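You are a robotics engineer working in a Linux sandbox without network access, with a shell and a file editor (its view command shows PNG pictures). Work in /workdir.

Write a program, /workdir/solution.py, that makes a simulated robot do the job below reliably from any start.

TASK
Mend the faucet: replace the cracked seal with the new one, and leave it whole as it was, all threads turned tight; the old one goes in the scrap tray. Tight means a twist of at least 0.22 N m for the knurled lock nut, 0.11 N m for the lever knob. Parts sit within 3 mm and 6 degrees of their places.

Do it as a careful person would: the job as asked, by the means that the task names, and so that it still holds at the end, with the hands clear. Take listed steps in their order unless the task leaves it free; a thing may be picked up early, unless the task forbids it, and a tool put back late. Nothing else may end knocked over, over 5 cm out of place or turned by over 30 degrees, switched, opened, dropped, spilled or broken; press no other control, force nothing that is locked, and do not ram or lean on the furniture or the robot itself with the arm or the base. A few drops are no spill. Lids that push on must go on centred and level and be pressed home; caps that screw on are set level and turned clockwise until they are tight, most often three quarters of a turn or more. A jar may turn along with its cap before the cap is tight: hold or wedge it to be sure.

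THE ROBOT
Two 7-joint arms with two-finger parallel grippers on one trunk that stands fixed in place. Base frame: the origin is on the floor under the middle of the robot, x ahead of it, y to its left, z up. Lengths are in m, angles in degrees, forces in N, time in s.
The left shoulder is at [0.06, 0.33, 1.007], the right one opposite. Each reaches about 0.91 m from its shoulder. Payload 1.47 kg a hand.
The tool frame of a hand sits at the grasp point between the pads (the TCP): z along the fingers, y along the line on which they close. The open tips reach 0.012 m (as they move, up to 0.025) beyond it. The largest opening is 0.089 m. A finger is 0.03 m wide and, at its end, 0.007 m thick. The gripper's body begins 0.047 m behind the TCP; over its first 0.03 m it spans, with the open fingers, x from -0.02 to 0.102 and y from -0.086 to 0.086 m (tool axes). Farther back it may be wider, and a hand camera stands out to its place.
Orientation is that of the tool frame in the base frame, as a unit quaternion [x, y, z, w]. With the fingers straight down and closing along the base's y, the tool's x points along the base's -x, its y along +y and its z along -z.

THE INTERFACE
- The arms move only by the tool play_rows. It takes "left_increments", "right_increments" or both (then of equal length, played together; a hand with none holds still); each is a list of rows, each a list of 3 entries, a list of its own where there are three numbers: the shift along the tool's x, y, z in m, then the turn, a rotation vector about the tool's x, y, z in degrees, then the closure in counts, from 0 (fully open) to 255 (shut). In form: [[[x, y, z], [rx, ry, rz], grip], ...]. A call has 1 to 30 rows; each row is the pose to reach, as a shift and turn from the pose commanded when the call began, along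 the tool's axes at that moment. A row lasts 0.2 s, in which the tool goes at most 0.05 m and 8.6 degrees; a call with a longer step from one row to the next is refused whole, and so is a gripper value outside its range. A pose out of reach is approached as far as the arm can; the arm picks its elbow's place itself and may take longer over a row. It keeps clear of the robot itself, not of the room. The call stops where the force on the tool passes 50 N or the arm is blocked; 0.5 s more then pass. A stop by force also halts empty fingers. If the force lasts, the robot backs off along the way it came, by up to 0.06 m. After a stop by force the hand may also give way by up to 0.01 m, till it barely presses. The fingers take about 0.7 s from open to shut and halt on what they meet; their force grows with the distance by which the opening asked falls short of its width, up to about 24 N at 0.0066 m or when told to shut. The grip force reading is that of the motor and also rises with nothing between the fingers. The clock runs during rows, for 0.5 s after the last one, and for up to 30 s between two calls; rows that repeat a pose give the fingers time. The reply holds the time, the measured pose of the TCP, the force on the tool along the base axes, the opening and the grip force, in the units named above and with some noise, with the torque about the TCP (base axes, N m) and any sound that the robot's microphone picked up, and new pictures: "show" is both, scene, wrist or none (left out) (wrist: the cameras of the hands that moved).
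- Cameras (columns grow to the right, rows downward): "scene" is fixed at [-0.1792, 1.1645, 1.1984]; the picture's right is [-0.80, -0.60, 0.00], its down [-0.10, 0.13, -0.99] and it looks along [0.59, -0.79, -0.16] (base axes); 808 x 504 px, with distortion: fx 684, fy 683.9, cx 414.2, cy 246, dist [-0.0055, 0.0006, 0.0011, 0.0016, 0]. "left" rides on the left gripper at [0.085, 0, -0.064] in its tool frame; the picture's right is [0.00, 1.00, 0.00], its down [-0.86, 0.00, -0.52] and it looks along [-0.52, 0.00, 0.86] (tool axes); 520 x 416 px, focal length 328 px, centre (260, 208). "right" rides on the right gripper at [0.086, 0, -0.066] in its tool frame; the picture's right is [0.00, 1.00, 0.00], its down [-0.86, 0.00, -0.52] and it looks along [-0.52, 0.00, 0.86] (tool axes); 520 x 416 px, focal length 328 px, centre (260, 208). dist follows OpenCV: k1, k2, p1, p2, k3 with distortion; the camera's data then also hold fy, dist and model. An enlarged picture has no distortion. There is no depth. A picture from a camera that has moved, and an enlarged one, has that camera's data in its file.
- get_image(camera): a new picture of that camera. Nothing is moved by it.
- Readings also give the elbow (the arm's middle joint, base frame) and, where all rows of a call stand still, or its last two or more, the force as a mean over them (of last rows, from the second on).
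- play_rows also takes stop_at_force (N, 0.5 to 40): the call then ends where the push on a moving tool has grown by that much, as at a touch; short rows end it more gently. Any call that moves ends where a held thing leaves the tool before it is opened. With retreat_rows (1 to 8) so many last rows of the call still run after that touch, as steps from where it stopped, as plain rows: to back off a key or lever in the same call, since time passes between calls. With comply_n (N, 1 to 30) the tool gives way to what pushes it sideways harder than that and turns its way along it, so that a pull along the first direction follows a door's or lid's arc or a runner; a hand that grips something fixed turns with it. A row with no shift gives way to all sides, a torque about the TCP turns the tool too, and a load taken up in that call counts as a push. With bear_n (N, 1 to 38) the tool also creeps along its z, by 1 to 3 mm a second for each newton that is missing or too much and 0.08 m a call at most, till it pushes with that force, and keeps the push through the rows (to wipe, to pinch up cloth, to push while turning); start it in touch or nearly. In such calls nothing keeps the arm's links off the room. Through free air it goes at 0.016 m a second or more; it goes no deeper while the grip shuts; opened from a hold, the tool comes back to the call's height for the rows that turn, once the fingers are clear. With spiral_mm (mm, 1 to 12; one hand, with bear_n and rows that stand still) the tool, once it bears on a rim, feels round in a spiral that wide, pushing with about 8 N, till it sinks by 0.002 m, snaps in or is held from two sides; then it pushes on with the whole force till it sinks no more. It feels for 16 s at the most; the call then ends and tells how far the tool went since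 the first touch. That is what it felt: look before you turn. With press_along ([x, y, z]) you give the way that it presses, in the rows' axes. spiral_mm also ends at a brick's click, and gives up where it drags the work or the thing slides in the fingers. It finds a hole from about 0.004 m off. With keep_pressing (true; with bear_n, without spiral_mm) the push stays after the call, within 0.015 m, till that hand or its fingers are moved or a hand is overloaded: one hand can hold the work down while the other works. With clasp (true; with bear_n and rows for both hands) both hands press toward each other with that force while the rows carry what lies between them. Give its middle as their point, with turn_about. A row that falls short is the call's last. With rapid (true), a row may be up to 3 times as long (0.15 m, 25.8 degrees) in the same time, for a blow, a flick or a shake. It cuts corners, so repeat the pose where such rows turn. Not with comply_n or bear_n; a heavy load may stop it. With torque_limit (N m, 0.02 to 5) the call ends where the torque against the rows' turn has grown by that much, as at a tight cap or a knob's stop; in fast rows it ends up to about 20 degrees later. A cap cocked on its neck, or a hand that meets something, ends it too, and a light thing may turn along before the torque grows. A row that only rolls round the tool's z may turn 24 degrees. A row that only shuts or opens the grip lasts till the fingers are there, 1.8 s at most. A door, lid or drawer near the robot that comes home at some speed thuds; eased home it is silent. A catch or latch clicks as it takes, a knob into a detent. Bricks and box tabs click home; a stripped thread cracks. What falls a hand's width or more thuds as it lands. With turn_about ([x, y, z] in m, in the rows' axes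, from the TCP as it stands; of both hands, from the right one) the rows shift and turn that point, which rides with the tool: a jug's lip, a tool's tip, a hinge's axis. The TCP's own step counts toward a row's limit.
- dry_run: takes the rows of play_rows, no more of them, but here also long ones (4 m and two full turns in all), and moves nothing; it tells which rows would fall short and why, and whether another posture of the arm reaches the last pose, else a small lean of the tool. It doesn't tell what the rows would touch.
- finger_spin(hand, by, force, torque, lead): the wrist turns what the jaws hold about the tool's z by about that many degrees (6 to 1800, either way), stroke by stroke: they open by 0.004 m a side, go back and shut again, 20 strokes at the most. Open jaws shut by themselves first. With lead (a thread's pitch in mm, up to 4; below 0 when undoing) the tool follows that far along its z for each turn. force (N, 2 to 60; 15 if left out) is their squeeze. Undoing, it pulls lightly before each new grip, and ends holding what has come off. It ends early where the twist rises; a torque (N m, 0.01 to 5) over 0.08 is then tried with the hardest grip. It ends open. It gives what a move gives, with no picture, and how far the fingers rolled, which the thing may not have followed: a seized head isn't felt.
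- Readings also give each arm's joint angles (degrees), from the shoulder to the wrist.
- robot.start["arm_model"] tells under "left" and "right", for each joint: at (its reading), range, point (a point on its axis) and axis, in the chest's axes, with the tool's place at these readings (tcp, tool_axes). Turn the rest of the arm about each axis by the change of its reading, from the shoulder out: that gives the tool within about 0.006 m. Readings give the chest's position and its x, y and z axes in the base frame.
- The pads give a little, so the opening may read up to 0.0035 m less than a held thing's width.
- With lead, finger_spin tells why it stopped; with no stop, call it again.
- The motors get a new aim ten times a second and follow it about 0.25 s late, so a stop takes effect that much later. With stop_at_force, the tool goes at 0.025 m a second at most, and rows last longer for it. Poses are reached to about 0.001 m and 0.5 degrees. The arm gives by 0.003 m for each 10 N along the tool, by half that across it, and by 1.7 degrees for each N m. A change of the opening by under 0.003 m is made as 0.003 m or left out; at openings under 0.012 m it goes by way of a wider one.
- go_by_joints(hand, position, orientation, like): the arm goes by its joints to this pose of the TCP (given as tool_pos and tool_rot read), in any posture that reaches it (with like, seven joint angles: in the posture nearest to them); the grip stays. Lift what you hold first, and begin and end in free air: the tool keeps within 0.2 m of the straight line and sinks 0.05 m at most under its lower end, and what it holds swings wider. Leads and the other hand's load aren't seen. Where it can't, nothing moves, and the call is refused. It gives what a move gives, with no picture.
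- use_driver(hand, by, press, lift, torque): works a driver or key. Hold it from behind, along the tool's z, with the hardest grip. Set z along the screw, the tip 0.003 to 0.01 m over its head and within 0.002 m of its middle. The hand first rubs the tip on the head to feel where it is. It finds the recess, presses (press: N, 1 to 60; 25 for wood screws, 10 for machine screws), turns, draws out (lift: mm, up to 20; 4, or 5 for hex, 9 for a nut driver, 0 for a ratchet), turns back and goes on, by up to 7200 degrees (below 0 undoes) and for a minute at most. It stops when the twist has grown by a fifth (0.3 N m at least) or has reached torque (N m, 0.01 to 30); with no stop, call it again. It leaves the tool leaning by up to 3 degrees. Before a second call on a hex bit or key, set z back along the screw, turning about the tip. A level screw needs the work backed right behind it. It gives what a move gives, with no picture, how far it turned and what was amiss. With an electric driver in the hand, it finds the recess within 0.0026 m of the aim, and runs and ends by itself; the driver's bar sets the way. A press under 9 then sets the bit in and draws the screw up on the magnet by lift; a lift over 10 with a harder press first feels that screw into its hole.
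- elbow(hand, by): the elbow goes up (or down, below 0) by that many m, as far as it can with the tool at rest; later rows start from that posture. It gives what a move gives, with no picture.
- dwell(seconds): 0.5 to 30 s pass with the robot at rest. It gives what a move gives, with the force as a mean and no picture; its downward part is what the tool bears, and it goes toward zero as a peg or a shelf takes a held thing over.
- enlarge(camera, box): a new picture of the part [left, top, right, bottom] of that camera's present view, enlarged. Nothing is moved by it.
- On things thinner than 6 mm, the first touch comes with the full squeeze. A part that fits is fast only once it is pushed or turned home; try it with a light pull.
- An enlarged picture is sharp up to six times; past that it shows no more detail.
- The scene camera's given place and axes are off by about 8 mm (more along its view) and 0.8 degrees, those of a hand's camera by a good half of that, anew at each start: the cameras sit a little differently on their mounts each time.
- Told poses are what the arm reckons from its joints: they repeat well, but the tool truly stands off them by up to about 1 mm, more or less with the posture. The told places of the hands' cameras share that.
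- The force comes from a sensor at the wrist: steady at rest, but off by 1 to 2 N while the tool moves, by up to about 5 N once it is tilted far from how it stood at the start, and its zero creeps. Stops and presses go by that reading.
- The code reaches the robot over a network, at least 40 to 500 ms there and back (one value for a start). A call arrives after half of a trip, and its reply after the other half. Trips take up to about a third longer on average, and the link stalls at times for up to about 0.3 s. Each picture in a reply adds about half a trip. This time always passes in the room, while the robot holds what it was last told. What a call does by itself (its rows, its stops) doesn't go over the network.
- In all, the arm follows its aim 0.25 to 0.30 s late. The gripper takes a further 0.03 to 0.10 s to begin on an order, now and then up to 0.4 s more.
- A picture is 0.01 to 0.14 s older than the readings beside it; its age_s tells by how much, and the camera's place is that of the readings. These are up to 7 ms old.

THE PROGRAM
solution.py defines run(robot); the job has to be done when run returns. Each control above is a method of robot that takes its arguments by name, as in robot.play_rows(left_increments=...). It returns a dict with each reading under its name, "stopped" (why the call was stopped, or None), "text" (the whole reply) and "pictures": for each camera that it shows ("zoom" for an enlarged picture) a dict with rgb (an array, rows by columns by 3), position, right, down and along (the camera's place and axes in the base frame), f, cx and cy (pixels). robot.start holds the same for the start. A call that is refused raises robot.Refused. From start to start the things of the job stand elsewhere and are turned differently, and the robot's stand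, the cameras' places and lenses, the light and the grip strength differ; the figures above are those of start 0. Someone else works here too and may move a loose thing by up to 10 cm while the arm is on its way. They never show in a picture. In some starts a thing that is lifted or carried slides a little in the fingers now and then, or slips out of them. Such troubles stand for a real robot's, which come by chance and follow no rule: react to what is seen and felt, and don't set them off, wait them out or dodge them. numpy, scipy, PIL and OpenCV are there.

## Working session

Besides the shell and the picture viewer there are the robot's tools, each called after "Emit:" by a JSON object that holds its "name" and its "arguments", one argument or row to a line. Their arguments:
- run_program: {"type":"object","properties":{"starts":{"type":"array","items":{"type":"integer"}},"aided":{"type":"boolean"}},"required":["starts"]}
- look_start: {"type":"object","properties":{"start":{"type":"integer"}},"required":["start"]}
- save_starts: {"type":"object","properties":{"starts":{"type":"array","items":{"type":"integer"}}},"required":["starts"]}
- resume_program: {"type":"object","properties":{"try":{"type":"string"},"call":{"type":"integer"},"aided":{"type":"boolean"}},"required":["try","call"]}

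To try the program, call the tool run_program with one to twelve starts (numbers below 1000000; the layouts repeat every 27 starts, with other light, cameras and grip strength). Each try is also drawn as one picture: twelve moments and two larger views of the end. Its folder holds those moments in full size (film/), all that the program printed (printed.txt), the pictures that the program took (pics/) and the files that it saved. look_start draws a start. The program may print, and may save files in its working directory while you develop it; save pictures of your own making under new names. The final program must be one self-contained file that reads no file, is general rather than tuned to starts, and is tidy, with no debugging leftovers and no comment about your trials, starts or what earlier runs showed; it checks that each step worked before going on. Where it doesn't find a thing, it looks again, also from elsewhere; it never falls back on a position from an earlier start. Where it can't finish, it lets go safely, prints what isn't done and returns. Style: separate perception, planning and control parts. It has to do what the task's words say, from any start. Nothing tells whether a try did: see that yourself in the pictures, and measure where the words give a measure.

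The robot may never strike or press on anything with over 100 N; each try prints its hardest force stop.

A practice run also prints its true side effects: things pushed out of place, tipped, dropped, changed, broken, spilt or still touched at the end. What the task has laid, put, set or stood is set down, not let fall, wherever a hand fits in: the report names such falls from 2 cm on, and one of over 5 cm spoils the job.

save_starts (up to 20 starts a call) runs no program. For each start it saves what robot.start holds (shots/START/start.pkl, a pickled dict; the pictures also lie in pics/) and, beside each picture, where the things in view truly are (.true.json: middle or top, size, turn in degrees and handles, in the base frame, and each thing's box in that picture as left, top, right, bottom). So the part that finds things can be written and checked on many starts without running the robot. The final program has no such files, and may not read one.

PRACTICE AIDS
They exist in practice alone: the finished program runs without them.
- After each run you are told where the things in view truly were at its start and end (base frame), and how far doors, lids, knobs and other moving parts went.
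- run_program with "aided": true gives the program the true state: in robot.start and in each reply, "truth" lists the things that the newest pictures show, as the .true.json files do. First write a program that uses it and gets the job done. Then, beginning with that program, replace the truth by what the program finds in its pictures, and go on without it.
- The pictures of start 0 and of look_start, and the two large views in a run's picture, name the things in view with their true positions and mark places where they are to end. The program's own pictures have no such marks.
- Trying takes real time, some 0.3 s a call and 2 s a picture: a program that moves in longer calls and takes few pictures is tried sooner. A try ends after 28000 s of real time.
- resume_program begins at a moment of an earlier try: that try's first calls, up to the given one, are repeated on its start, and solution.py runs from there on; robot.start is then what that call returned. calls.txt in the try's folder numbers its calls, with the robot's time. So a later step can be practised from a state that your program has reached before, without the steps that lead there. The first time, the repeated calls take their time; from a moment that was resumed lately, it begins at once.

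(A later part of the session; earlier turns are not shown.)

```bash
cd /workdir/dev; sed -n 1,480p src/f_job.py
```

```text
# =============================================================================
# The job
# =============================================================================

TURNS = 6  # of both threads
DRAG = 1.3  # how far the lock nut takes the spout along as it gets tight
LEAST_SQUEEZE = 0.6  # jaws that rest with less hold nothing


def need(value, complaint):
    if value is None:
        raise Failure(complaint)
    return value


def room_for(part):
    """The radius of what an enlarged picture has to show around a lying part."""
    return 0.075 if part.handle else 0.05


def search_pattern(step, rings=2):
    """Level offsets: none, then rings of growing size."""
    return [np.zeros(3)] + [ring * step * heading(angle) for ring in range(1, rings + 1)
                            for angle in (0, 180, 90, 270, 45, 225, 135, 315)[:4 * ring]]


class Survey:
    """Finds the faucet, calibrates the working hand's camera on it, and maps the bench."""

    def __init__(self, robot):
        self.robot = robot
        self.arms = [Arm(robot, side) for side in ("left", "right")]

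    def slab(self):
        """Where the speckled slab is, from where it shows in several pictures."""
        sightings, first = [], [arm.pose for arm in self.arms]
        views = [arm.camera.view(self.robot.start["pictures"][arm.side], arm.width) for arm in self.arms]
        for shift in ((0.06, 0.1, 0), (0.1, -0.1, 0), (0.12, 0, -0.06), None):
            sightings += [(view.pose.origin, view.ray(pixel)) for view in views if (pixel := slab_pixel(view)) is not None]
            for i, one in enumerate(sightings):
                for other in sightings[:i]:
                    point, miss = meeting_point(*np.array([one, other]).transpose(1, 0, 2))
                    if one[1] @ other[1] < 0.985 and miss < 0.02 and 0.2 < (point - one[0]) @ one[1] < 1.2:
                        return point
            if shift is not None:
                for arm, pose in zip(self.arms, first):
                    arm.slide_to(pose.origin + shift)
                views = [arm.look() for arm in self.arms]
        raise Failure("the faucet is not to be seen")

    def run(self):
        slab = self.slab()
        arm, idle = sorted(self.arms, key=lambda one: span(one.chain.shoulder, slab))
        side = np.sign(idle.chain.shoulder[1])
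        idle.swing_to(tool_pose(idle.chain.shoulder + [0.36, 0.25 * side, 0.12], 35 * side))
        outward = arm.chain.outward(slab)
        arm.swing_to(arm.camera.tool_for(slab, 0.45, outward, 31))
        overview = arm.look()
        slab = overview.on_level(need(slab_pixel(overview), "the faucet's slab is not to be seen from above"), slab[2])
        dot = self.calibrate(arm, slab + UP * (DOT_LEVEL - SLAB_TOP), outward)
        foot = dot - UP * DOT_LEVEL
        return arm, self.map(arm, Bench(foot, TableMap(foot)), outward)

    def calibrate(self, arm, dot, outward):
        """Looks at the knob's red dot from all sides and touches it. Returns where it is."""
        sightings = []
        for aside, tilt in (((0, 0.08, 0), 31), ((-0.02, -0.08, 0), 22), ((-0.06, 0, 0), 40), ((0.02, 0, 0), 31)):
            if len(sightings) < 2:
                arm.move(arm.camera.tool_for(dot + turn("z", outward) @ aside, 0.25, outward, tilt))
                view = arm.look_at(dot, 0.06)
                if (pixel := sight_dot(view, dot, 0.05)) is not None:
                    sightings.append((view, pixel))
        if len(sightings) < 2:
            raise Failure("the knob's red dot is not to be seen")
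        dot, miss = meeting_point(np.array([view.pose.origin for view, _ in sightings]),
                                  np.array([view.ray(pixel) for view, pixel in sightings]))
        if miss > 0.004:
            raise Failure("the views of the knob do not agree")
        for angle, height in ((-130, 0.04), (-45, 0.015), (45, 0.04), (130, 0.015), (90, 0.04), (0, 0.02), (-90, 0.04)):
            if len(sightings) < 6:
                arm.move(tool_pose(dot + UP * max(height, 0.04), outward + angle))
                arm.move(tool_pose(dot + UP * height, outward + angle))
                view = arm.look_at(dot, 0.025)
                if (pixel := sight_dot(view, dot, 0.018)) is not None:
                    sightings.append((view, pixel))
                arm.rise_to(dot[2] + 0.04)
        if len(sightings) < 5:
            raise Failure("the knob's red dot is not to be seen from near")
        dot, _ = calibrate(arm.camera, sightings, dot)
        arm.move(tool_pose(dot + UP * 0.04, outward))
        arm.jaws(0)
        if not arm.feel_along(-UP * 0.028, 2, 0.001):
            raise Failure("the knob is not felt where it is seen")
        top = arm.pose.origin[2] - tip_reach(0)
        arm.rise_to(top + 0.042)
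        arm.jaws(FULL_OPENING)
        dot, misfit = calibrate(arm.camera, sightings, dot, top + 0.0003)
        if misfit > 2:
            raise Failure("the hand's camera cannot be calibrated")
        return dot

    def map(self, arm, bench, outward):
        foot = bench.foot
        arm.move(arm.camera.tool_for(foot, 0.46, outward, 31))
        view = arm.look()
        view.wood = arm.camera.wood = table_tint(view, foot)
        faucet = fit_yaw(view, FAUCET, Pose(foot), 180)
        spout = fit_yaw(view, TUBE, bench.on_post(SPOUT.seat), 180)
        lever = fit_yaw(view, HANDLE, bench.on_post(LEVER.seat, faucet.pose.yaw), 8)
        trace('yaws', faucet.pose.yaw, faucet.score, spout.pose.yaw, spout.score, lever.pose.yaw, lever.score, view.wood)
        if min(faucet.score, spout.score, lever.score) < 0.15:
            raise Failure("it cannot be made out how the faucet is turned")
        bench.yaw, bench.spout_yaw, bench.lever_yaw = faucet.pose.yaw, spout.pose.yaw, lever.pose.yaw
        bench.peg = faucet.pose.to_world(PEG_FROM_FAUCET)
        bench.places = {part: bench.seat(part) for part in (KNOB, LEVER, DOME, NUT, GLIDE, SPOUT)}
        planner, views = Planner(arm.chain, arm.camera, bench), [view]
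        for angle in (-110, 120):
            pose = planner.viewpoint(foot + 0.15 * heading(outward + angle), 0.46)
            if pose is not None:
                arm.move(pose)
                views.append(arm.look())
        for view in views:
            bench.table.add(view)
            bench.tray = bench.tray or find_tray(view, foot[2])
            if NEW_SEAL not in bench.places:
                if seal := find_lying(view, NEW_SEAL, Pose(view.on_level(view.centre, foot[2])), 0.24):
                    bench.places[NEW_SEAL] = seal
        return bench


class Hand:
    """Finds, takes, carries and sets down things on the bench with one arm."""

    def __init__(self, arm, bench):
        self.arm, self.bench = arm, bench
        self.planner = Planner(arm.chain, arm.camera, bench)
        self.hold = None
        self.left_at = Pose(bench.foot)  # where the last part has left the jaws
        self.blocked = []  # the grasps that have failed since the last good one

    def go(self, goal):
        """Goes to the goal over the things on the bench."""
        opening = self.hold.width if self.hold else max(self.arm.width, 0.03)
        for pose in need(self.planner.route(self.arm.aim, goal, opening, self.hold), "there is no free way for the hand"):
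            self.arm.lift_elbow()
            self.arm.move(pose, step=0.03 if self.hold else 0.045)
        trace('at', self.arm.pose.origin, tool_angles(self.arm.pose.axes).round(1), self.arm.joints)

    # ---- searching

    def _sweep(self, near, distance):
        """Points of the table with pictures of them: first where a thing was, then all around the faucet."""
        foot = self.bench.foot
        ring = [foot + 0.2 * heading(self.arm.chain.outward(foot) + angle) for angle in (-110, 180, 110, -55, 55, 0)]
        for point in [at_height(near, foot[2]), *sorted(ring, key=lambda spot: span(spot, near))]:
            if pose := self.planner.viewpoint(point, distance):
                self.go(pose)
                yield point, self.arm.look()

    def _pick_out(self, part, view, point):
        """Looks for the part in the picture, upright or fallen. Notes its place and returns it as it lies, or None."""
        bench = self.bench
        taken = [pose.origin for pose in bench.places.values()] + [bench.foot]

        def possible(spot):
            on_slab = np.all(np.abs(upright(bench.foot, bench.yaw).to_local(spot)[:2]) < (0.075, 0.055))
            return on_slab == (spot[2] > bench.foot[2] + SLAB_TOP / 2) and span(spot, bench.foot) < 0.38 \
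                and all(span(spot, other) > 0.025 for other in taken)

        def candidates():
            for guess, reach in [(Pose(point), 0.16)] * 2 + [(bench.on_post(SLAB_TOP), 0.07)]:
                if rough := find_lying(view, part, guess, reach, possible, least=0.18):
                    yield rough
            yield from map(Pose, bench.table.changes(view, lambda points: bench.covers(points, view.pose.origin)))

        arm, far, room = self.arm, self.arm.aim, room_for(part) + 0.01
        for rough in candidates():
            form, fit = recognise(arm.look_at(rough.origin, room), part, rough, 0.018, possible)
            if fit.score > 0.24 and (near := self.planner.viewpoint(fit.pose.origin, 0.19, slanted=True)):
                self.go(near)
                form, fit = recognise(arm.look_at(fit.pose.origin, room), part, fit.pose, 0.008, possible)
                if fit.score > 0.3:
                    bench.places[form] = fit.pose
                    return form
                self.go(far)
            taken.append(rough.origin)
        return None

    def find(self, part, near):
        """Searches the bench for a part, and rights it if it has fallen over. Notes and returns its place, or None."""
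        places = self.bench.places
        for _ in range(8):
            for form in (part, *FALLEN.get(part, ())):
                places.pop(form, None)
            self.arm.jaws(FULL_OPENING)
            form = next(filter(None, (self._pick_out(part, view, point) for point, view in self._sweep(near, 0.33))), None)
            if form in (part, None):
                return places.get(part)
            near = places[form].origin
            if self.take(form):
                if self.is_plain():
                    self.tip_over()
                self.set_down()
                near = self.left_at.origin
                places.pop(form, None)
        raise Failure(f"the {part.name} cannot be set upright")

    def find_tray(self):
        bench = self.bench
        for _, view in self._sweep(bench.tray.origin if bench.tray else bench.foot, 0.36):
            if tray := find_tray(view, bench.foot[2]):
                bench.tray = tray
                return tray
        raise Failure("the scrap tray is not to be found")

    # ---- holding

    def measure(self, reach, swing):
        """How the held part sits in the jaws now."""
        part, pose = self.hold.part, self.hold.pose
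        middle = (self.arm.pose * pose).to_world([0, 0, part.shape.height * 0.6])
        view = self.arm.look_at(middle, max(part.shape.radius, 0.02) + reach + 0.006)
        fit = fit_held(view, seal_shape(self.arm.width) if part.rubber else part.shape, pose, reach, swing,
                       np.zeros(3) if part is SPOUT else None, [(POST, Pose(self.bench.foot))])
        trace('held', part.name, fit.pose.origin, 'change', (pose.inverse() * fit.pose).origin * 1000, Rotation.from_matrix((pose.inverse() * fit.pose).axes).as_rotvec(degrees=True).round(1), fit.score, 'world', self.arm.pose * fit.pose)
        return fit

    def close_on(self, part, pose):
        """Shuts the jaws on the part at that pose. Returns whether they hold it."""
        arm = self.arm
        soft = part.rubber and not self.bench.is_at_post(pose.origin)
        arm.jaws(SOFT_GRIP if soft else 0)
        trace('grip', part.name, arm.width, arm.squeeze, arm.force)
        if not (arm.squeeze > LEAST_SQUEEZE if soft else -0.004 < arm.width - part.width < 0.0035):
            return False
        if not part.sides:
            pose = upright(pose.origin, tool_angles(arm.pose.axes)[0])
        self.hold, arm.lost_at = Hold(part, arm.pose.inverse() * pose, arm.width), None
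        self.bench.places.pop(part, None)
        return True

    def release(self, opening=None):
        """Opens the jaws, and notes where the part has left them."""
        self.left_at = ((self.has_dropped() and self.arm.lost_at) or self.arm.pose) * self.hold.pose
        self.arm.jaws(opening or self.hold.part.width + 0.012)
        self.hold = None

    def has_dropped(self):
        return self.arm.width < self.hold.width - 0.008 or self.arm.squeeze < LEAST_SQUEEZE

    def is_plain(self):
        """Whether the part is held from straight above, and from its plain side."""
        return np.abs(tool_angles(self.hold.pose.axes.T)).max() < 4

    def is_steady(self):
        """Whether the held part still sits as it did when it was taken."""
        if self.has_dropped():
            return False
        before, now = self.hold.seen, self.measure(0.004, 5)
        change = before.pose.inverse() * now.pose
        loose = 3 if self.hold.part.rubber else 1
        return now.score > max(0.15, 0.5 * before.score) and np.linalg.norm(change.origin) < 0.0016 * loose \
            and change.lean < 3.5 * loose

    # ---- taking and setting down

    def _hover(self, part, opening):
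        """Goes over the lying part, following it if it has been moved. Returns the tool pose in which to grip it."""
        arm, places = self.arm, self.bench.places
        near = self.left_at.origin
        for _ in range(6):
            pose = places.get(part) or need(self.find(part, near), f"the {part.name} is not to be found")
            grasp = need(self.planner.grasp(part, pose, opening, self.blocked), f"the hand cannot get at the {part.name}")
            arm.jaws(opening + 0.01)
            self.go(grasp.shifted(UP * 0.06))
            seen = find_lying(arm.look_at(pose.origin + UP * 0.005, room_for(part)), part, pose, 0.018)
            if seen is None:
                near = places.pop(part).origin
                continue
            places[part], turned = seen, wrap(seen.yaw - pose.yaw) * bool(part.sides)
            if span(seen.origin, pose.origin) < 0.006 and abs(turned) < 6:
                yaw, tilt, _ = tool_angles(grasp.axes)
                return grip_pose(part, seen.origin, yaw + turned, tilt)
        raise Failure(f"the {part.name} does not stay where it is seen")

    def take(self, part):
        """Takes a lying part and lifts it a little. Returns whether the jaws have got it."""
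        arm, opening = self.arm, part.width + 0.013
        grasp = self._hover(part, opening)
        arm.jaws(opening)
        arm.move(grasp.shifted(UP * (part.shape.height + 0.003)))
        open_tips, down = tip_reach(opening), -grasp.axes[2, 2]
        touching = grasp.origin[2] - part.grab - (tip_reach(part.width) - open_tips) * down
        touched = arm.feel(Pose(at_height(grasp.origin, touching - 0.004), grasp.axes), 2.5)
        error = arm.pose.origin[2] - touching if touched else 0.0
        trace('table touch', error * 1000, touched)
        if error < 0.003:
            growth = (tip_reach(SOFT_GRIP if part.rubber else part.width) - open_tips) * down
            arm.move(Pose(at_height(grasp.origin, touching + error + growth + part.grab), grasp.axes))
            if self.close_on(part, self.bench.places[part].shifted(UP * error)):
                self.hold.pose.origin[1] = 0.0
                self.hold.seen, self.blocked = self.measure(0.004, 5), []
                arm.rise_to(arm.aim.origin[2] + 0.05)
                return True
        self.blocked.append(grasp)
        arm.jaws(opening)
        arm.rise_to(grasp.origin[2] + 0.06)
        return False

    def _over_free_place(self):
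        """Carries the held part over a bare place of the table. Returns the tool pose that sets it there."""
        bench, hold, tried = self.bench, self.hold, []
        while len(tried) < 6 and (place := self.planner.parking(hold, tried)):
            tried.append(place.origin)
            self.go(hold.tool_at(place).shifted(UP * 0.075))
            view = self.arm.look()
            bench.table.revise(view, place.origin, 0.045, [(LOAD, (view.tool * hold.pose).shifted(-UP * 0.006))])
            trace('park', hold.part.name, place, bench.table.room_at(place.origin))
            if self.has_dropped() or hold.part.handle or bench.table.room_at(place.origin) > hold.part.shape.radius + 0.006:
                return hold.tool_at(place)
        raise Failure(f"there is no free place for the {hold.part.name}")

    def set_down(self):
        """Sets the held part on a bare place of the table. Returns whether it is then seen there."""
        arm, bench, part = self.arm, self.bench, self.hold.part
        goal = None if self.has_dropped() else self._over_free_place()
        if not self.has_dropped():
            arm.move(goal.shifted(UP * 0.032))
        if self.has_dropped():
            self.release()
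            trace('dropped', part.name, self.left_at)
            return False
        arm.feel(goal.shifted(-UP * 0.03), 2.5, 0.003)
        trace('down', (arm.pose.origin - goal.origin) * 1000)
        self.release(part.width + 0.016)
        arm.rise_to(bench.foot[2] + 0.085)
        guess = upright(at_height(self.left_at.origin, bench.foot[2]), self.left_at.yaw)
        if pose := find_lying(arm.look_at(guess.origin, room_for(part) + 0.01), part, guess, 0.028):
            bench.places[part] = pose
        return pose is not None

    def tip_over(self):
        """Turns the held, fallen part toward upright, so that it settles on its next face when it is set down."""
        arm, hold, part = self.arm, self.hold, self.hold.part
        if part.hook:
            begin, end = need(self.planner.peg_sweep(hold), f"there is no room to turn the {part.name} over")
            self.go(begin.shifted(UP * 0.06))
            arm.feel(begin, 5, 0.004)
            arm.feel(end, 30, 0.003)
            trace('swept', (arm.pose.origin - end.origin) * 1000, arm.width, arm.stop_reason[:30], arm.joints)
            arm.rise_to(arm.aim.origin[2] + 0.06)
        axes, middle = tool_axes(0, TIPPING_TILT), hold.pose.to_world([0, 0, part.shape.height / 2])
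        hold.pose = Pose(middle - axes[2] * (part.shape.radius + 0.004), axes.T @ turn("z", 180 * (part.handle < 0)))

    def fetch(self, part, over_post):
        """Brings a lying part, held upright and steady, to the pose `over_post`. False: it has fallen at the post."""
        for _ in range(8):
            if not self.take(part):
                continue
            if self.is_plain() and self.is_steady():
                self.go(self.hold.tool_at(over_post))
                if self.is_steady():
                    return True
            if not self.set_down() and self.bench.is_at_post(self.left_at.origin):
                return False
        raise Failure(f"the {part.name} cannot be brought to the faucet")

    def let_go(self):
        """Lowers what the jaws hold until something bears it, opens them and goes up."""
        arm = self.arm
        if self.hold and not self.has_dropped():
            arm.feel(Pose(at_height(arm.aim.origin, self.bench.foot[2]), arm.aim.axes), 3, 0.005)
        arm.jaws(min(arm.width + 0.016, FULL_OPENING))
        arm.feel_along(UP * max(0.02, self.bench.foot[2] + 0.3 - arm.aim.origin[2]), 10, 0.005)


class Repair:
    """The steps of the repair."""

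    def __init__(self, arm, bench):
        self.arm, self.bench = arm, bench
        self.hand = Hand(arm, bench)
        self.planner = self.hand.planner
        self.outward = arm.chain.outward(bench.foot)
        self.clear = bench.foot[2] + POST_TOP + 0.012

    def steps(self):
        """The name, the method and the arguments of each step."""
        steps = [(f"take off the {part.name}", self.lay_aside, part, self.bench.foot)
                 for part in (KNOB, LEVER, DOME, NUT, GLIDE)]
        steps += [("set the spout and its top seal on the peg", self.park_spout),
                  ("put the cracked seal in the scrap tray", self.scrap_old_seal),
                  ("fit the new seal", self.fit_new_seal),
                  ("put back the spout and its top seal", self.return_spout),
                  ("put back the glide ring", self.put_back, GLIDE),
                  ("put back the knurled lock nut", self.lock_spout)]
        steps += [(f"put back the {part.name}", self.put_back, part) for part in (DOME, LEVER, KNOB)]
        return steps + [("take the hand clear", self.stand_back)]

    # ---- looking at the faucet

    def sight_post(self):
        """Where the bare post stands for the hand in its present posture."""
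        foot = self.bench.foot
        fit = fit_shape(self.arm.look_at(foot + UP * 0.17, 0.035), POST, Pose(foot), level_slides(0.003))
        trace('post', (fit.pose.origin - foot) * 1000, fit.score)
        return fit.pose.origin if fit.score > 0.15 else foot

    def over_post(self, yaw=None):
        """Takes the empty hand up over the post."""
        self.arm.rise_to(self.clear + 0.035)
        self.hand.go(tool_pose(at_height(self.bench.foot, self.clear + 0.04), self.outward if yaw is None else yaw))

    def height_on_post(self, part, yaw):
        """How far over its seat the part is seen from over the post, or None."""
        self.over_post(yaw)
        seat = self.bench.seat(part)
        view = self.arm.look_at(seat.origin + UP * (part.shape.height + 0.006), 0.04)
        bodies = [(POST, Pose(self.bench.foot))] * (part is not KNOB)
        fit = fit_shape(view, part.shape, seat.shifted(UP * 0.009), [slide(UP * 0.012), *level_slides(0.001)], bodies,
                        costs=[0, 0.03, 0.03], accept=lambda pose: has_colour(view, part, pose, bodies))
        trace('on post', part.name, (fit.pose.origin - seat.origin) * 1000, fit.score, getattr(view, 'colour', None))
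        return fit.pose.origin[2] - seat.origin[2] if fit.score > 0.25 else None

    def stands_proud(self, part, yaw):
        """Whether the part is seen to sit too high on the post, from this side or else from another."""
        for side in (yaw, self.outward + 50, self.outward - 50):
            if (height := self.height_on_post(part, side)) is not None:
                return height > 0.003
        return False

    def stand_back(self):
        self.hand.go(self.arm.camera.tool_for(self.bench.foot, 0.42, self.outward, 31))

    # ---- taking apart

    def lever_side(self):
        """The hand's yaw for the lever: along its handle, whichever way the wrist does better."""
        yaw = self.bench.lever_yaw
        return yaw if abs(wrap(yaw - self.outward)) < 135 else yaw + 180

    def comes_free(self):
        """Whether a light pull lifts the held part."""
        before = self.arm.pose.origin[2]
        stopped = self.arm.feel_along(UP * 0.005, 6, 0.001)
        trace('pull', stopped, (self.arm.pose.origin[2] - before) * 1000, self.arm.force)
        return self.hand.has_dropped() or (not stopped and self.arm.pose.origin[2] > before + 0.002)

    def unscrew(self, part):
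        """Undoes the part stroke by stroke until a light pull lifts it. Returns whether the jaws got hold of it."""
        arm, seat = self.arm, self.bench.seat(part)
        for stroke in range(26):
            pose = seat.shifted(UP * min(stroke, 14) * part.pitch / 2)
            if stroke:
                arm.roll(180, step=20, free=True)
                arm.move(grip_pose(part, pose.origin, self.outward - 90))
            if not self.hand.close_on(part, pose):
                return False
            arm.roll(-180, part.pitch / 2)
            if self.comes_free():
                trace('free after', stroke + 1)
                return True
            self.hand.release(part.width + 0.013)
        raise Failure(f"the {part.name} does not come off its thread")

    def lift_off(self, part):
        """Lifts the part off the post, if it is there. Returns whether the jaws got hold of it."""
        arm, hand, seat = self.arm, self.hand, self.bench.seat(part)
        yaw = self.lever_side() if part is LEVER else self.outward - 90 * bool(part.pitch)
        arm.jaws(part.width + 0.024)
        self.over_post(yaw)
        arm.feel(grip_pose(part, seat.origin, yaw), 8, 0.005)
        for _ in range(3):
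            if not (self.unscrew(part) if part.pitch else hand.close_on(part, seat)):
                arm.jaws(part.width + 0.024)
                self.over_post(yaw)
                return False
            rise = self.clear - (arm.aim * hand.hold.pose).origin[2]
            if not arm.feel_along(UP * rise, 10, 0.005) or hand.has_dropped():
                return True
```

```bash
cd /workdir/dev; sed -n 481,970p src/f_job.py
```

```text
            hand.release()
            arm.feel(grip_pose(part, seat.origin, yaw), 8, 0.005)
        raise Failure(f"the {part.name} does not come off")

    def lay_aside(self, part, near):
        """Brings the part to a bare place of the table: from the post, or from where it has fallen near that point."""
        hand, bench = self.hand, self.bench
        for _ in range(6):
            held = bench.is_at_post(near) and self.lift_off(part)
            if not held and (pose := hand.find(part, near)):
                if pose.origin[2] < bench.foot[2] + 0.01 and not bench.is_in_tray(pose.origin):
                    return
                held = hand.take(part)
            if held and hand.set_down():
                return
            if not held and part not in bench.places and bench.is_at_post(near):
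                break
            near = hand.left_at.origin if held else bench.foot
        raise Failure(f"the {part.name} has been lost")

    # ---- the spout

    def grip_spout(self, guess):
        """Takes the spout by its tube where it stands on the post or the peg."""
        arm, hand = self.arm, self.hand
        bodies = [(POST, Pose(self.bench.foot))]
        for _ in range(3):
            arm.jaws(0.045)
            hand.go((guess * SPOUT_HELD.inverse()).shifted(UP * 0.07))
            fit = fit_yaw(arm.look(), TUBE, guess, 25, bodies)
            trace('spout', fit.pose, fit.score)
            if fit.score < 0.2:
                raise Failure("the spout is not to be seen where it was left")
            guess = fit.pose
            grasp = guess * SPOUT_HELD.inverse()
            arm.move(grasp.shifted(UP * 0.04))
            if not arm.feel(grasp, 5, 0.004) and hand.close_on(SPOUT, guess):
                hand.hold.pose = SPOUT_HELD
                return
        raise Failure("the spout cannot be gripped")

    def remeasure_spout(self, reach=0.006, swing=6):
        """Updates how the spout sits in the jaws, where it swings at the lightest knock. Returns its pose."""
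        hand = self.hand
        if hand.has_dropped():
            raise Slipped("the spout has slipped out of the fingers")
        fit = hand.measure(reach, swing)
        if fit.score < 0.3:
            fit = max(fit, hand.measure(0.03, 15), key=lambda one: one.score)
        if fit.score < 0.2:
            raise Failure("it cannot be made out how the spout sits in the fingers")
        hand.hold.pose = fit.pose
        trace('extra', self.arm.look() and self.arm.look_at((self.arm.pose * fit.pose).to_world(tube_point(0.097)), 0.022) and '')
        return self.arm.pose * fit.pose

    def top_over(self, seat):
        """The height at which the post or the peg ends."""
        return self.bench.foot[2] + (POST_TOP if self.bench.is_at_post(seat.origin) else PEG_TOP)

    def lift_spout(self, seat):
        """Draws the held spout off the post or the peg."""
        arm, hand, top = self.arm, self.hand, self.top_over(seat)
        for _ in range(5):
            pose = self.remeasure_spout()
            if pose.origin[2] > top + 0.008:
                return
            level = upright(pose.origin, pose.yaw)
            if pose.lean > 2.5:
                arm.feel(hand.hold.tool_at(level), 6, 0.002)
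            arm.feel_along(UP * (top + 0.016 - pose.origin[2]), 12, 0.004)
        raise Failure("the spout does not come off")

    def enter_spout(self, seat):
        """Carries the held spout over the post or the peg, and lowers it until its bore is on the close fit there."""
        arm, hand = self.arm, self.hand
        entry = self.bench.foot[2] + (SHOULDER - 0.001 if self.bench.is_at_post(seat.origin) else PEG_TOP - 0.002)
        leaning = seat.nudged(swivel(0.5 * np.cross(heading(seat.yaw), UP)))

        def tool_for(z, offset):
            return hand.hold.tool_at(Pose(at_height(seat.origin + turn("z", seat.yaw) @ offset, z), leaning.axes))

        hand.go(hand.hold.tool_at(Pose(at_height(seat.origin, self.top_over(seat) + 0.02), seat.axes)))
        for offset in search_pattern(0.0007) * 2:
            z = self.remeasure_spout().origin[2]
            if z > entry + 0.008:
                arm.move(tool_for(z + 0.002, offset))
                arm.feel(tool_for(entry + 0.004, offset), 3, 0.004)
                if self.remeasure_spout().origin[2] > entry + 0.008:
                    continue
            arm.move(tool_for(entry + 0.003, offset))
            arm.feel(tool_for(entry - 0.012, offset), 3.5, 0.001)
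            z = (arm.pose * hand.hold.pose).origin[2]
            trace('enter spout', z - entry, offset * 1000, arm.force)
            if z < entry - 0.006 or hand.has_dropped():
                return
            arm.rise_to(arm.aim.origin[2] + entry + 0.004 - z)
        raise Failure("the spout does not go on")

    def seat_spout(self, seat):
        """Pushes the entered spout down; where it sticks, eases the side load and lifts its tube a little."""
        arm, hand = self.arm, self.hand
        arm.rest()
        free = arm.force
        for _ in range(6):
            hub = arm.aim * hand.hold.pose
            arm.feel_along(UP * (seat.origin[2] - 0.002 - hub.origin[2]), 7, 0.0025)
            hub = arm.pose * hand.hold.pose
            trace('seat spout', hub.origin[2] - seat.origin[2], arm.force - free)
            if hub.origin[2] < seat.origin[2] + 0.002 or hand.has_dropped():
                return
            ease = 0.00025 * (arm.force - free) * [1, 1, 0] + UP * 0.001
            tube_up = swivel(0.7 * np.cross(heading(seat.yaw), UP), hub.to_world([0, 0, 0.02]) - arm.aim.origin)
            arm.play([arm.aim.nudged(tube_up).shifted(ease)] * 2)

    def spout_height(self, seat):
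        """How far over its seat the spout with its top seal is seen from over its tube, or None."""
        above = seat * SPOUT_HELD.inverse()
        self.hand.go(Pose(at_height(above.origin, max(above.origin[2] + 0.07, self.arm.aim.origin[2])), above.axes))
        view = self.arm.look_at(seat.origin + UP * 0.075, 0.06)
        bodies = [(POST, Pose(self.bench.foot))]
        fit = fit_shape(view, SPOUT.shape, seat.shifted(UP * 0.034), [slide(UP * 0.038), *level_slides(0.001)], bodies,
                        accept=lambda pose: has_colour(view, SPOUT, pose, bodies))
        trace('spout height', (fit.pose.origin - seat.origin) * 1000, fit.score)
        return fit.pose.origin[2] - seat.origin[2] if fit.score > 0.2 else None

    def settle_top_seal(self):
        """Where the top seal has caught on the post's shoulder, centres it from two sides so that it slides down."""
        arm, bench = self.arm, self.bench
        for side in (45, -45, 45, -45):
            yaw = self.outward + wrap(bench.spout_yaw + side - self.outward, 180)
            height = self.height_on_post(TOP_SEAL, yaw)
            if height is not None and height < 0.004:
                return
            arm.jaws(0.066)
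            arm.feel(grip_pose(GLIDE, bench.seat(GLIDE).origin, yaw), 4, 0.005)
            arm.jaws(0)
            arm.jaws(0.066)
        self.over_post()

    def move_spout(self, source, target):
        """Moves the spout from one seat to the other; it is taken again where it slides back or sticks."""
        arm, hand, bench = self.arm, self.hand, self.bench
        seat, height = source, 0.0
        for _ in range(7):
            self.grip_spout(seat.shifted(UP * height))
            with suppress(Slipped):
                if seat is source:
                    self.lift_spout(source)
                    self.enter_spout(target)
                self.seat_spout(target)
            hand.release(0.045)
            seat = bench.places[SPOUT] = min(source, target, key=lambda one: span(one.origin, hand.left_at.origin))
            arm.rise_to(arm.aim.origin[2] + 0.05)
            height = self.spout_height(seat)
            if (height is None or height > 0.004) and bench.is_at_post(seat.origin):
                self.settle_top_seal()
                height = self.spout_height(seat)
            if need(height, "the spout with its top seal is not to be seen") < 0.004 and seat is target:
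                return
        raise Failure("the spout does not go down to its seat")

    def park_spout(self):
        arm, bench = self.arm, self.bench
        seat = need(self.planner.peg_pose(), "the spout cannot be set on its peg")
        for rise in (0.07, 0.12, 0.17):
            self.hand.go((seat * SPOUT_HELD.inverse()).shifted(UP * rise))
            fit = fit_shape(arm.look_at(bench.peg + UP * 0.05, 0.055), PEG, upright(bench.peg, bench.yaw),
                            level_slides(0.02), contrast=0.06)
            trace('peg', fit.pose, fit.score)
            if fit.score > 0.2:
                bench.peg = fit.pose.origin
                self.move_spout(bench.seat(SPOUT), upright(bench.peg + UP * PEG_FOOT, seat.yaw))
                return
        raise Failure("the peg is not to be seen")

    def return_spout(self):
        seat = self.bench.on_post(SPOUT.seat, self.bench.spout_yaw + DRAG)
        self.hand.go((seat * SPOUT_HELD.inverse()).shifted(UP * 0.095))
        self.move_spout(self.bench.places[SPOUT], upright(self.sight_post() + UP * SPOUT.seat, seat.yaw))
        self.settle_top_seal()

    def spout_error(self):
        """By how much the spout is turned from how it was found."""
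        bench = self.bench
        self.stand_back()
        fit = fit_yaw(self.arm.look(), TUBE, bench.seat(SPOUT), 40)
        trace('spout yaw', fit.pose.yaw, fit.score)
        if fit.score < 0.2:
            raise Failure("the spout is not to be seen")
        return wrap(fit.pose.yaw - bench.spout_yaw)

    def swivel_spout(self, wanted):
        """Swivels the loose spout until it is turned by `wanted` from how it was found."""
        arm, bench = self.arm, self.bench
        held = tool_pose(tube_point(0.11), 180, 22).inverse()
        for _ in range(3):
            error = self.spout_error()
            if abs(error - wanted) < 1:
                return
            grasps = [bench.on_post(SPOUT.seat, bench.spout_yaw + angle) * held.inverse()
                      for angle in np.linspace(error, wanted, 3 + int(abs(error - wanted)))]
            arm.jaws(0.045)
            self.hand.go(grasps[0].shifted(UP * 0.04))
            if not arm.feel(grasps[0], 5, 0.004):
                arm.jaws(0)
                arm.play(grasps[1:], stop_at_force=8)
            arm.jaws(0.045)
            arm.rise_to(arm.aim.origin[2] + 0.07)

    # ---- the seals

    def steep_approach(self, yaw):
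        """Brings the steeply tilted, open hand over the post. Returns where the post stands for it."""
        above = grip_pose(OLD_SEAL, self.bench.foot + UP * 0.2, yaw, STEEP).shifted(UP * 0.03)
        self.hand.go(tool_pose(above.origin, yaw, 30))
        self.arm.move(above)
        self.arm.move(above.shifted(-UP * 0.07))
        return self.sight_post()

    def cock_on_shoulder(self, push):
        """Lets the held ring, which is around the thread, hang aslant on the post's shoulder."""
        arm = self.arm
        arm.feel_along(push * 0.007, 2.5, 0.001)
        trace('side', arm.pose.origin, arm.stop_reason[:20])
        arm.feel_along(-UP * 0.012, 2, 0.001)
        trace('shoulder', arm.pose.origin, arm.stop_reason[:20])
        self.hand.release(0.062)

    def lift_old_seal(self, yaw):
        """Lifts the cracked seal off the post, with a new grip on the way. Returns whether the jaws got hold of it."""
        arm, hand, forward = self.arm, self.hand, heading(yaw)
        arm.jaws(0.062)
        foot = self.steep_approach(yaw)
        seat = Pose(foot + UP * OLD_SEAL.seat)
        grasp = grip_pose(OLD_SEAL, seat.origin, yaw, STEEP, lift=-0.002)
        arm.move(grasp.shifted(UP * 0.02))
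        arm.feel(grasp, 4, 0.002)
        trace('at old seal', (arm.pose.origin - grasp.origin) * 1000, arm.joints)
        if hand.close_on(OLD_SEAL, seat):
            arm.feel_along(UP * 0.081, 10, 0.005)
            self.cock_on_shoulder(-forward)
        else:
            arm.jaws(0.062)
        cocked, axes = foot - 0.0015 * forward + UP * (SHOULDER - 0.003), tool_axes(yaw, 42)
        arm.feel(Pose(cocked - axes @ [0.003, 0, 0.003], axes), 8, 0.004)
        if not hand.close_on(OLD_SEAL, Pose(cocked)):
            arm.jaws(0.062)
            self.leave_post(yaw)
            return False
        arm.feel_along(0.002 * forward + UP * 0.012, 10, 0.002)
        arm.move(arm.aim.shifted(UP * 0.1), step=0.015)
        trace('old seal up', arm.width)
        hand.hold = Hold(OLD_SEAL, Pose([0.003, 0, 0.016], tool_axes(0, 25).T), max(arm.width, 0.02))
        return True

    def lay_in_tray(self):
        """Lays the held seal in the scrap tray. Returns whether it has stayed in the jaws until then."""
        arm, hand, bench = self.arm, self.hand, self.bench
        for _ in range(5):
            if hand.has_dropped():
                break
            goal = need(self.planner.over_tray(hand.hold), "the scrap tray is out of reach")
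            hand.go(goal.shifted(UP * 0.13))
            tray = find_tray(arm.look(), bench.foot[2])
            if tray and span(tray.origin, bench.tray.origin) < 0.008:
                arm.move(goal.shifted(UP * 0.04))
                arm.feel(goal.shifted(-UP * 0.012), 2, 0.003)
                trace('in tray', (arm.pose.origin - goal.origin) * 1000, arm.width)
                break
            bench.tray = tray or hand.find_tray()
        else:
            raise Failure("the scrap tray does not stay where it is seen")
        laid = not hand.has_dropped()
        hand.release(0.056)
        arm.rise_to(arm.aim.origin[2] + 0.08)
        return laid

    def scrap_old_seal(self):
        arm, hand, bench = self.arm, self.hand, self.bench
        yaw = need(self.planner.steep_yaw(), "the hand cannot get at the cracked seal")
        hand.find_tray()
        for _ in range(6):
            held = hand.take(OLD_SEAL) if OLD_SEAL in bench.places else self.lift_old_seal(yaw)
            laid = held and self.lay_in_tray()
            if laid and find_lying(arm.look_at(bench.tray.origin, 0.07), OLD_SEAL, bench.tray.shifted(UP * TRAY_FLOOR), 0.028):
                return
            pose = hand.find(OLD_SEAL, hand.left_at.origin if held else bench.foot)
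            if bench.is_in_tray(pose.origin) if pose else laid:
                return
        raise Failure("the cracked seal cannot be brought to the scrap tray")

    def leave_post(self, yaw):
        """Takes the steeply tilted hand up and away from the post."""
        self.arm.rise_to(self.clear + 0.03)
        self.arm.move(tool_pose(self.arm.aim.origin + UP * 0.01, yaw, 30))

    def hang_new_seal(self, yaw):
        """Fetches the new seal and hangs it on the post's shoulder, where it can be gripped from the side."""
        if self.hand.fetch(NEW_SEAL, upright(at_height(self.bench.foot, self.clear + 0.004), yaw)):
            self.arm.feel(self.hand.hold.tool_at(self.bench.on_post(SHOULDER + 0.004, yaw)), 3, 0.004)
            trace('new seal at thread', self.arm.pose.origin, self.arm.width, self.arm.stop_reason[:20])
            self.cock_on_shoulder(heading(yaw))
        else:
            self.steep_approach(yaw)

    def lower_new_seal(self, foot, yaw):
        """Takes the seal where it hangs, if it does, and carries it down the post."""
        arm, hand = self.arm, self.hand
        seat = Pose(foot + UP * NEW_SEAL.seat)
        seated = grip_pose(NEW_SEAL, seat.origin, yaw, STEEP, lift=-0.001)
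        entry = seated.shifted(UP * (SHOULDER + 0.004 - NEW_SEAL.seat))
        middle, axes = seated.to_local(seat.origin + UP * 0.0045), tool_axes(yaw, 48)
        arm.feel(Pose(foot + 0.0015 * heading(yaw) + UP * (SHOULDER - 0.003) - axes @ middle, axes), 8, 0.004)
        if not hand.close_on(NEW_SEAL, seat):
            arm.jaws(0.062)
            arm.move(entry.shifted(UP * 0.012))
            return
        arm.feel_along(UP * 0.006, 5, 0.002)
        arm.feel(entry, 6, 0.002)
        arm.rest()
        free = arm.force
        for offset in search_pattern(0.0008, 1):
            arm.feel(entry.shifted(offset), 4, 0.001)
            arm.feel(entry.shifted(offset - UP * 0.016), 9, 0.001)
            trace('new seal in', offset * 1000, (arm.pose.origin - entry.origin) * 1000, arm.force - free)
            if arm.pose.origin[2] < entry.origin[2] - 0.012:
                break
            arm.rise_to(entry.origin[2])
        for _ in range(5):
            arm.play([arm.aim.shifted(0.0003 * (arm.force - free) * [1, 1, 0])] * 2)
            arm.feel_along(UP * (seated.origin[2] - arm.aim.origin[2]), 7, 0.003)
            trace('new seal down', (arm.pose.origin - seated.origin) * 1000, arm.force - free)
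            if arm.pose.origin[2] < seated.origin[2] + 0.005:
                break
        hand.release(0.062)
        arm.rise_to(arm.aim.origin[2] + 0.017)

    def press_seal_home(self, foot, yaw):
        """Presses on the seal from above with half open jaws. Returns how far over its seat it is felt."""
        arm = self.arm
        on_top = grip_pose(NEW_SEAL, foot + UP * NEW_SEAL.seat, yaw, STEEP, lift=NEW_SEAL.shape.height)
        arm.move(Pose(at_height(on_top.origin, arm.aim.origin[2]), on_top.axes))
        arm.jaws(0.044)
        arm.feel(on_top.shifted(-UP * 0.012), 10, 0.003)
        height = arm.pose.origin[2] - on_top.origin[2]
        trace('pressed', height * 1000, arm.force, arm.stop_reason[:20])
        arm.rise_to(arm.aim.origin[2] + 0.006)
        arm.jaws(0.062)
        return height

    def fit_new_seal(self):
        yaw = need(self.planner.steep_yaw(), "the hand cannot get at the seal's seat")
        self.arm.jaws(0.062)
        foot, height = self.steep_approach(yaw), -np.inf
        for _ in range(5):
            if height < 0:
                self.leave_post(yaw)
                self.hang_new_seal(yaw)
            self.lower_new_seal(foot, yaw)
            height = self.press_seal_home(foot, yaw)
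            if abs(height) < 0.004:
                self.leave_post(yaw)
                return
        raise Failure("the new seal does not go down to its seat")

    # ---- building up

    def lower_onto_post(self, part, yaw, rest):
        """Lowers the held part until it is `rest` over its seat, feeling round where it catches."""
        arm, hand = self.arm, self.hand
        seat = self.bench.seat(part).origin
        for offset in search_pattern(0.0007):
            goal = hand.hold.tool_at(upright(seat + offset, yaw))
            arm.move(Pose(at_height(goal.origin, arm.aim.origin[2]), goal.axes))
            arm.feel(goal.shifted(-UP * 0.003), 4, 0.0025)
            if rest + 0.002 < arm.pose.origin[2] - goal.origin[2] < part.catch - 0.002:
                arm.feel_along(-UP * (arm.pose.origin[2] - goal.origin[2] + 0.002), 10, 0.002)
            height = arm.pose.origin[2] - goal.origin[2]
            trace('lowered', part.name, offset * 1000, height * 1000, arm.force)
            if hand.has_dropped():
                return False
            if height < rest + 0.002:
                return True
            arm.rise_to(arm.aim.origin[2] + 0.003)
        return False

    def start_thread(self, part):
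        """Turns the held part half a turn under a light push. Returns whether its thread has then taken."""
        self.arm.roll(170, -part.pitch / 2 - 0.001)
        trace('started', self.arm.force, self.arm.torque)
        return not self.comes_free()

    def bears_twist(self, part):
        """Whether the part holds out against well over its twist; the pads may first slide to its flats."""
        arm, hand, seat = self.arm, self.hand, self.bench.seat(part)
        arm.move(grip_pose(part, seat.origin, self.outward + 30))
        arm.rest()
        zero, twists = arm.torque[2], [0.0]
        if not hand.close_on(part, seat):
            arm.jaws(part.width + 0.013)
            return False
        while len(twists) < 55 and twists[-1] < 1.4 * part.twist:
            arm.roll(0.6)
            moving = arm.torque[2]
            arm.rest()
            twists.append(min(moving, arm.torque[2]) - zero)
        trace('twists', np.round(twists, 2))
        hand.release()
        return twists[-1] >= 1.4 * part.twist

    def screw_down(self, part, height):
        """Screws on the part, which is `height` over its seat. Returns whether it gets tight."""
        arm, seat, tight = self.arm, self.bench.seat(part), False
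        for _ in range(8):
            arm.jaws(part.width + 0.013)
            arm.roll(wrap(tool_angles(arm.aim.axes)[0] - self.outward) - 30, step=20, free=True)
            arm.move(grip_pose(part, seat.origin + UP * height, self.outward + 30))
            if tight and self.bears_twist(part):
                return True
            rolled = arm.spin(720, part.pitch, 1.4 * part.twist)
            height, tight = max(0.0, height - rolled / 360 * part.pitch), bool(arm.stop_reason)
            trace('spin', rolled, height * 1000, arm.pose.origin, arm.joints[6], arm.stop_reason)
            if "on nothing" in arm.stop_reason:
                break
        return False

    def fasten(self, part, yaw, height):
        """Screws down the part if it has a thread. Returns whether it is then in place."""
        if part.pitch and not self.screw_down(part, height):
            return False
        self.bench.places[part] = self.bench.seat(part)
        return not self.stands_proud(part, yaw if part is LEVER else self.outward)

    def put_back(self, part):
        arm, hand, bench = self.arm, self.hand, self.bench
        yaw = bench.lever_yaw if part is LEVER else self.outward + 30 * bool(part.pitch)
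        for _ in range(5):
            near = bench.foot
            if hand.fetch(part, upright(at_height(bench.foot, self.clear), yaw)):
                if self.lower_onto_post(part, yaw, TURNS * part.pitch) and (not part.pitch or self.start_thread(part)):
                    hand.release()
                    if self.fasten(part, yaw, (TURNS - 0.5) * part.pitch):
                        return
                else:
                    arm.rise_to(self.clear + 0.03)
                    hand.set_down()
                    near = hand.left_at.origin
            self.lay_aside(part, near)
        raise Failure(f"the {part.name} does not go on")

    def reach_for_nut(self, yaw):
        self.arm.jaws(NUT.width + 0.013)
        self.over_post(yaw)
        self.arm.feel(grip_pose(NUT, self.bench.seat(NUT).origin, yaw), 8, 0.004)

    def lock_spout(self):
        """Puts back the lock nut so that it locks the spout turned as it was found."""
        self.swivel_spout(DRAG)
        self.put_back(NUT)
        for _ in range(2):
            if abs(self.spout_error()) < 1.6:
                return
            self.reach_for_nut(self.outward - 90)
            if not self.hand.close_on(NUT, self.bench.seat(NUT)):
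                raise Failure("the lock nut cannot be gripped")
            self.arm.roll(-180, NUT.pitch / 2)
            self.hand.release()
            self.over_post()
            self.swivel_spout(DRAG)
            self.reach_for_nut(self.outward)
            if not self.fasten(NUT, self.outward, NUT.pitch / 2):
                raise Failure("the lock nut does not get tight")


def run(robot):
    repair, steps = None, [("all of the repair",)]
    try:
        repair = Repair(*Survey(robot).run())
        steps = repair.steps()
        while steps:
            _, step, *arguments = steps[0]
            trace('=====', steps[0][0])
            step(*arguments)
            steps.pop(0)
        print("The faucet is mended.")
    except (Failure, robot.Refused) as trouble:
        print(f"Stopped: {trouble}. Not done: " + "; ".join(step[0] for step in steps) + ".")
        if repair:
            with suppress(Failure, robot.Refused):
                repair.hand.let_go()
```

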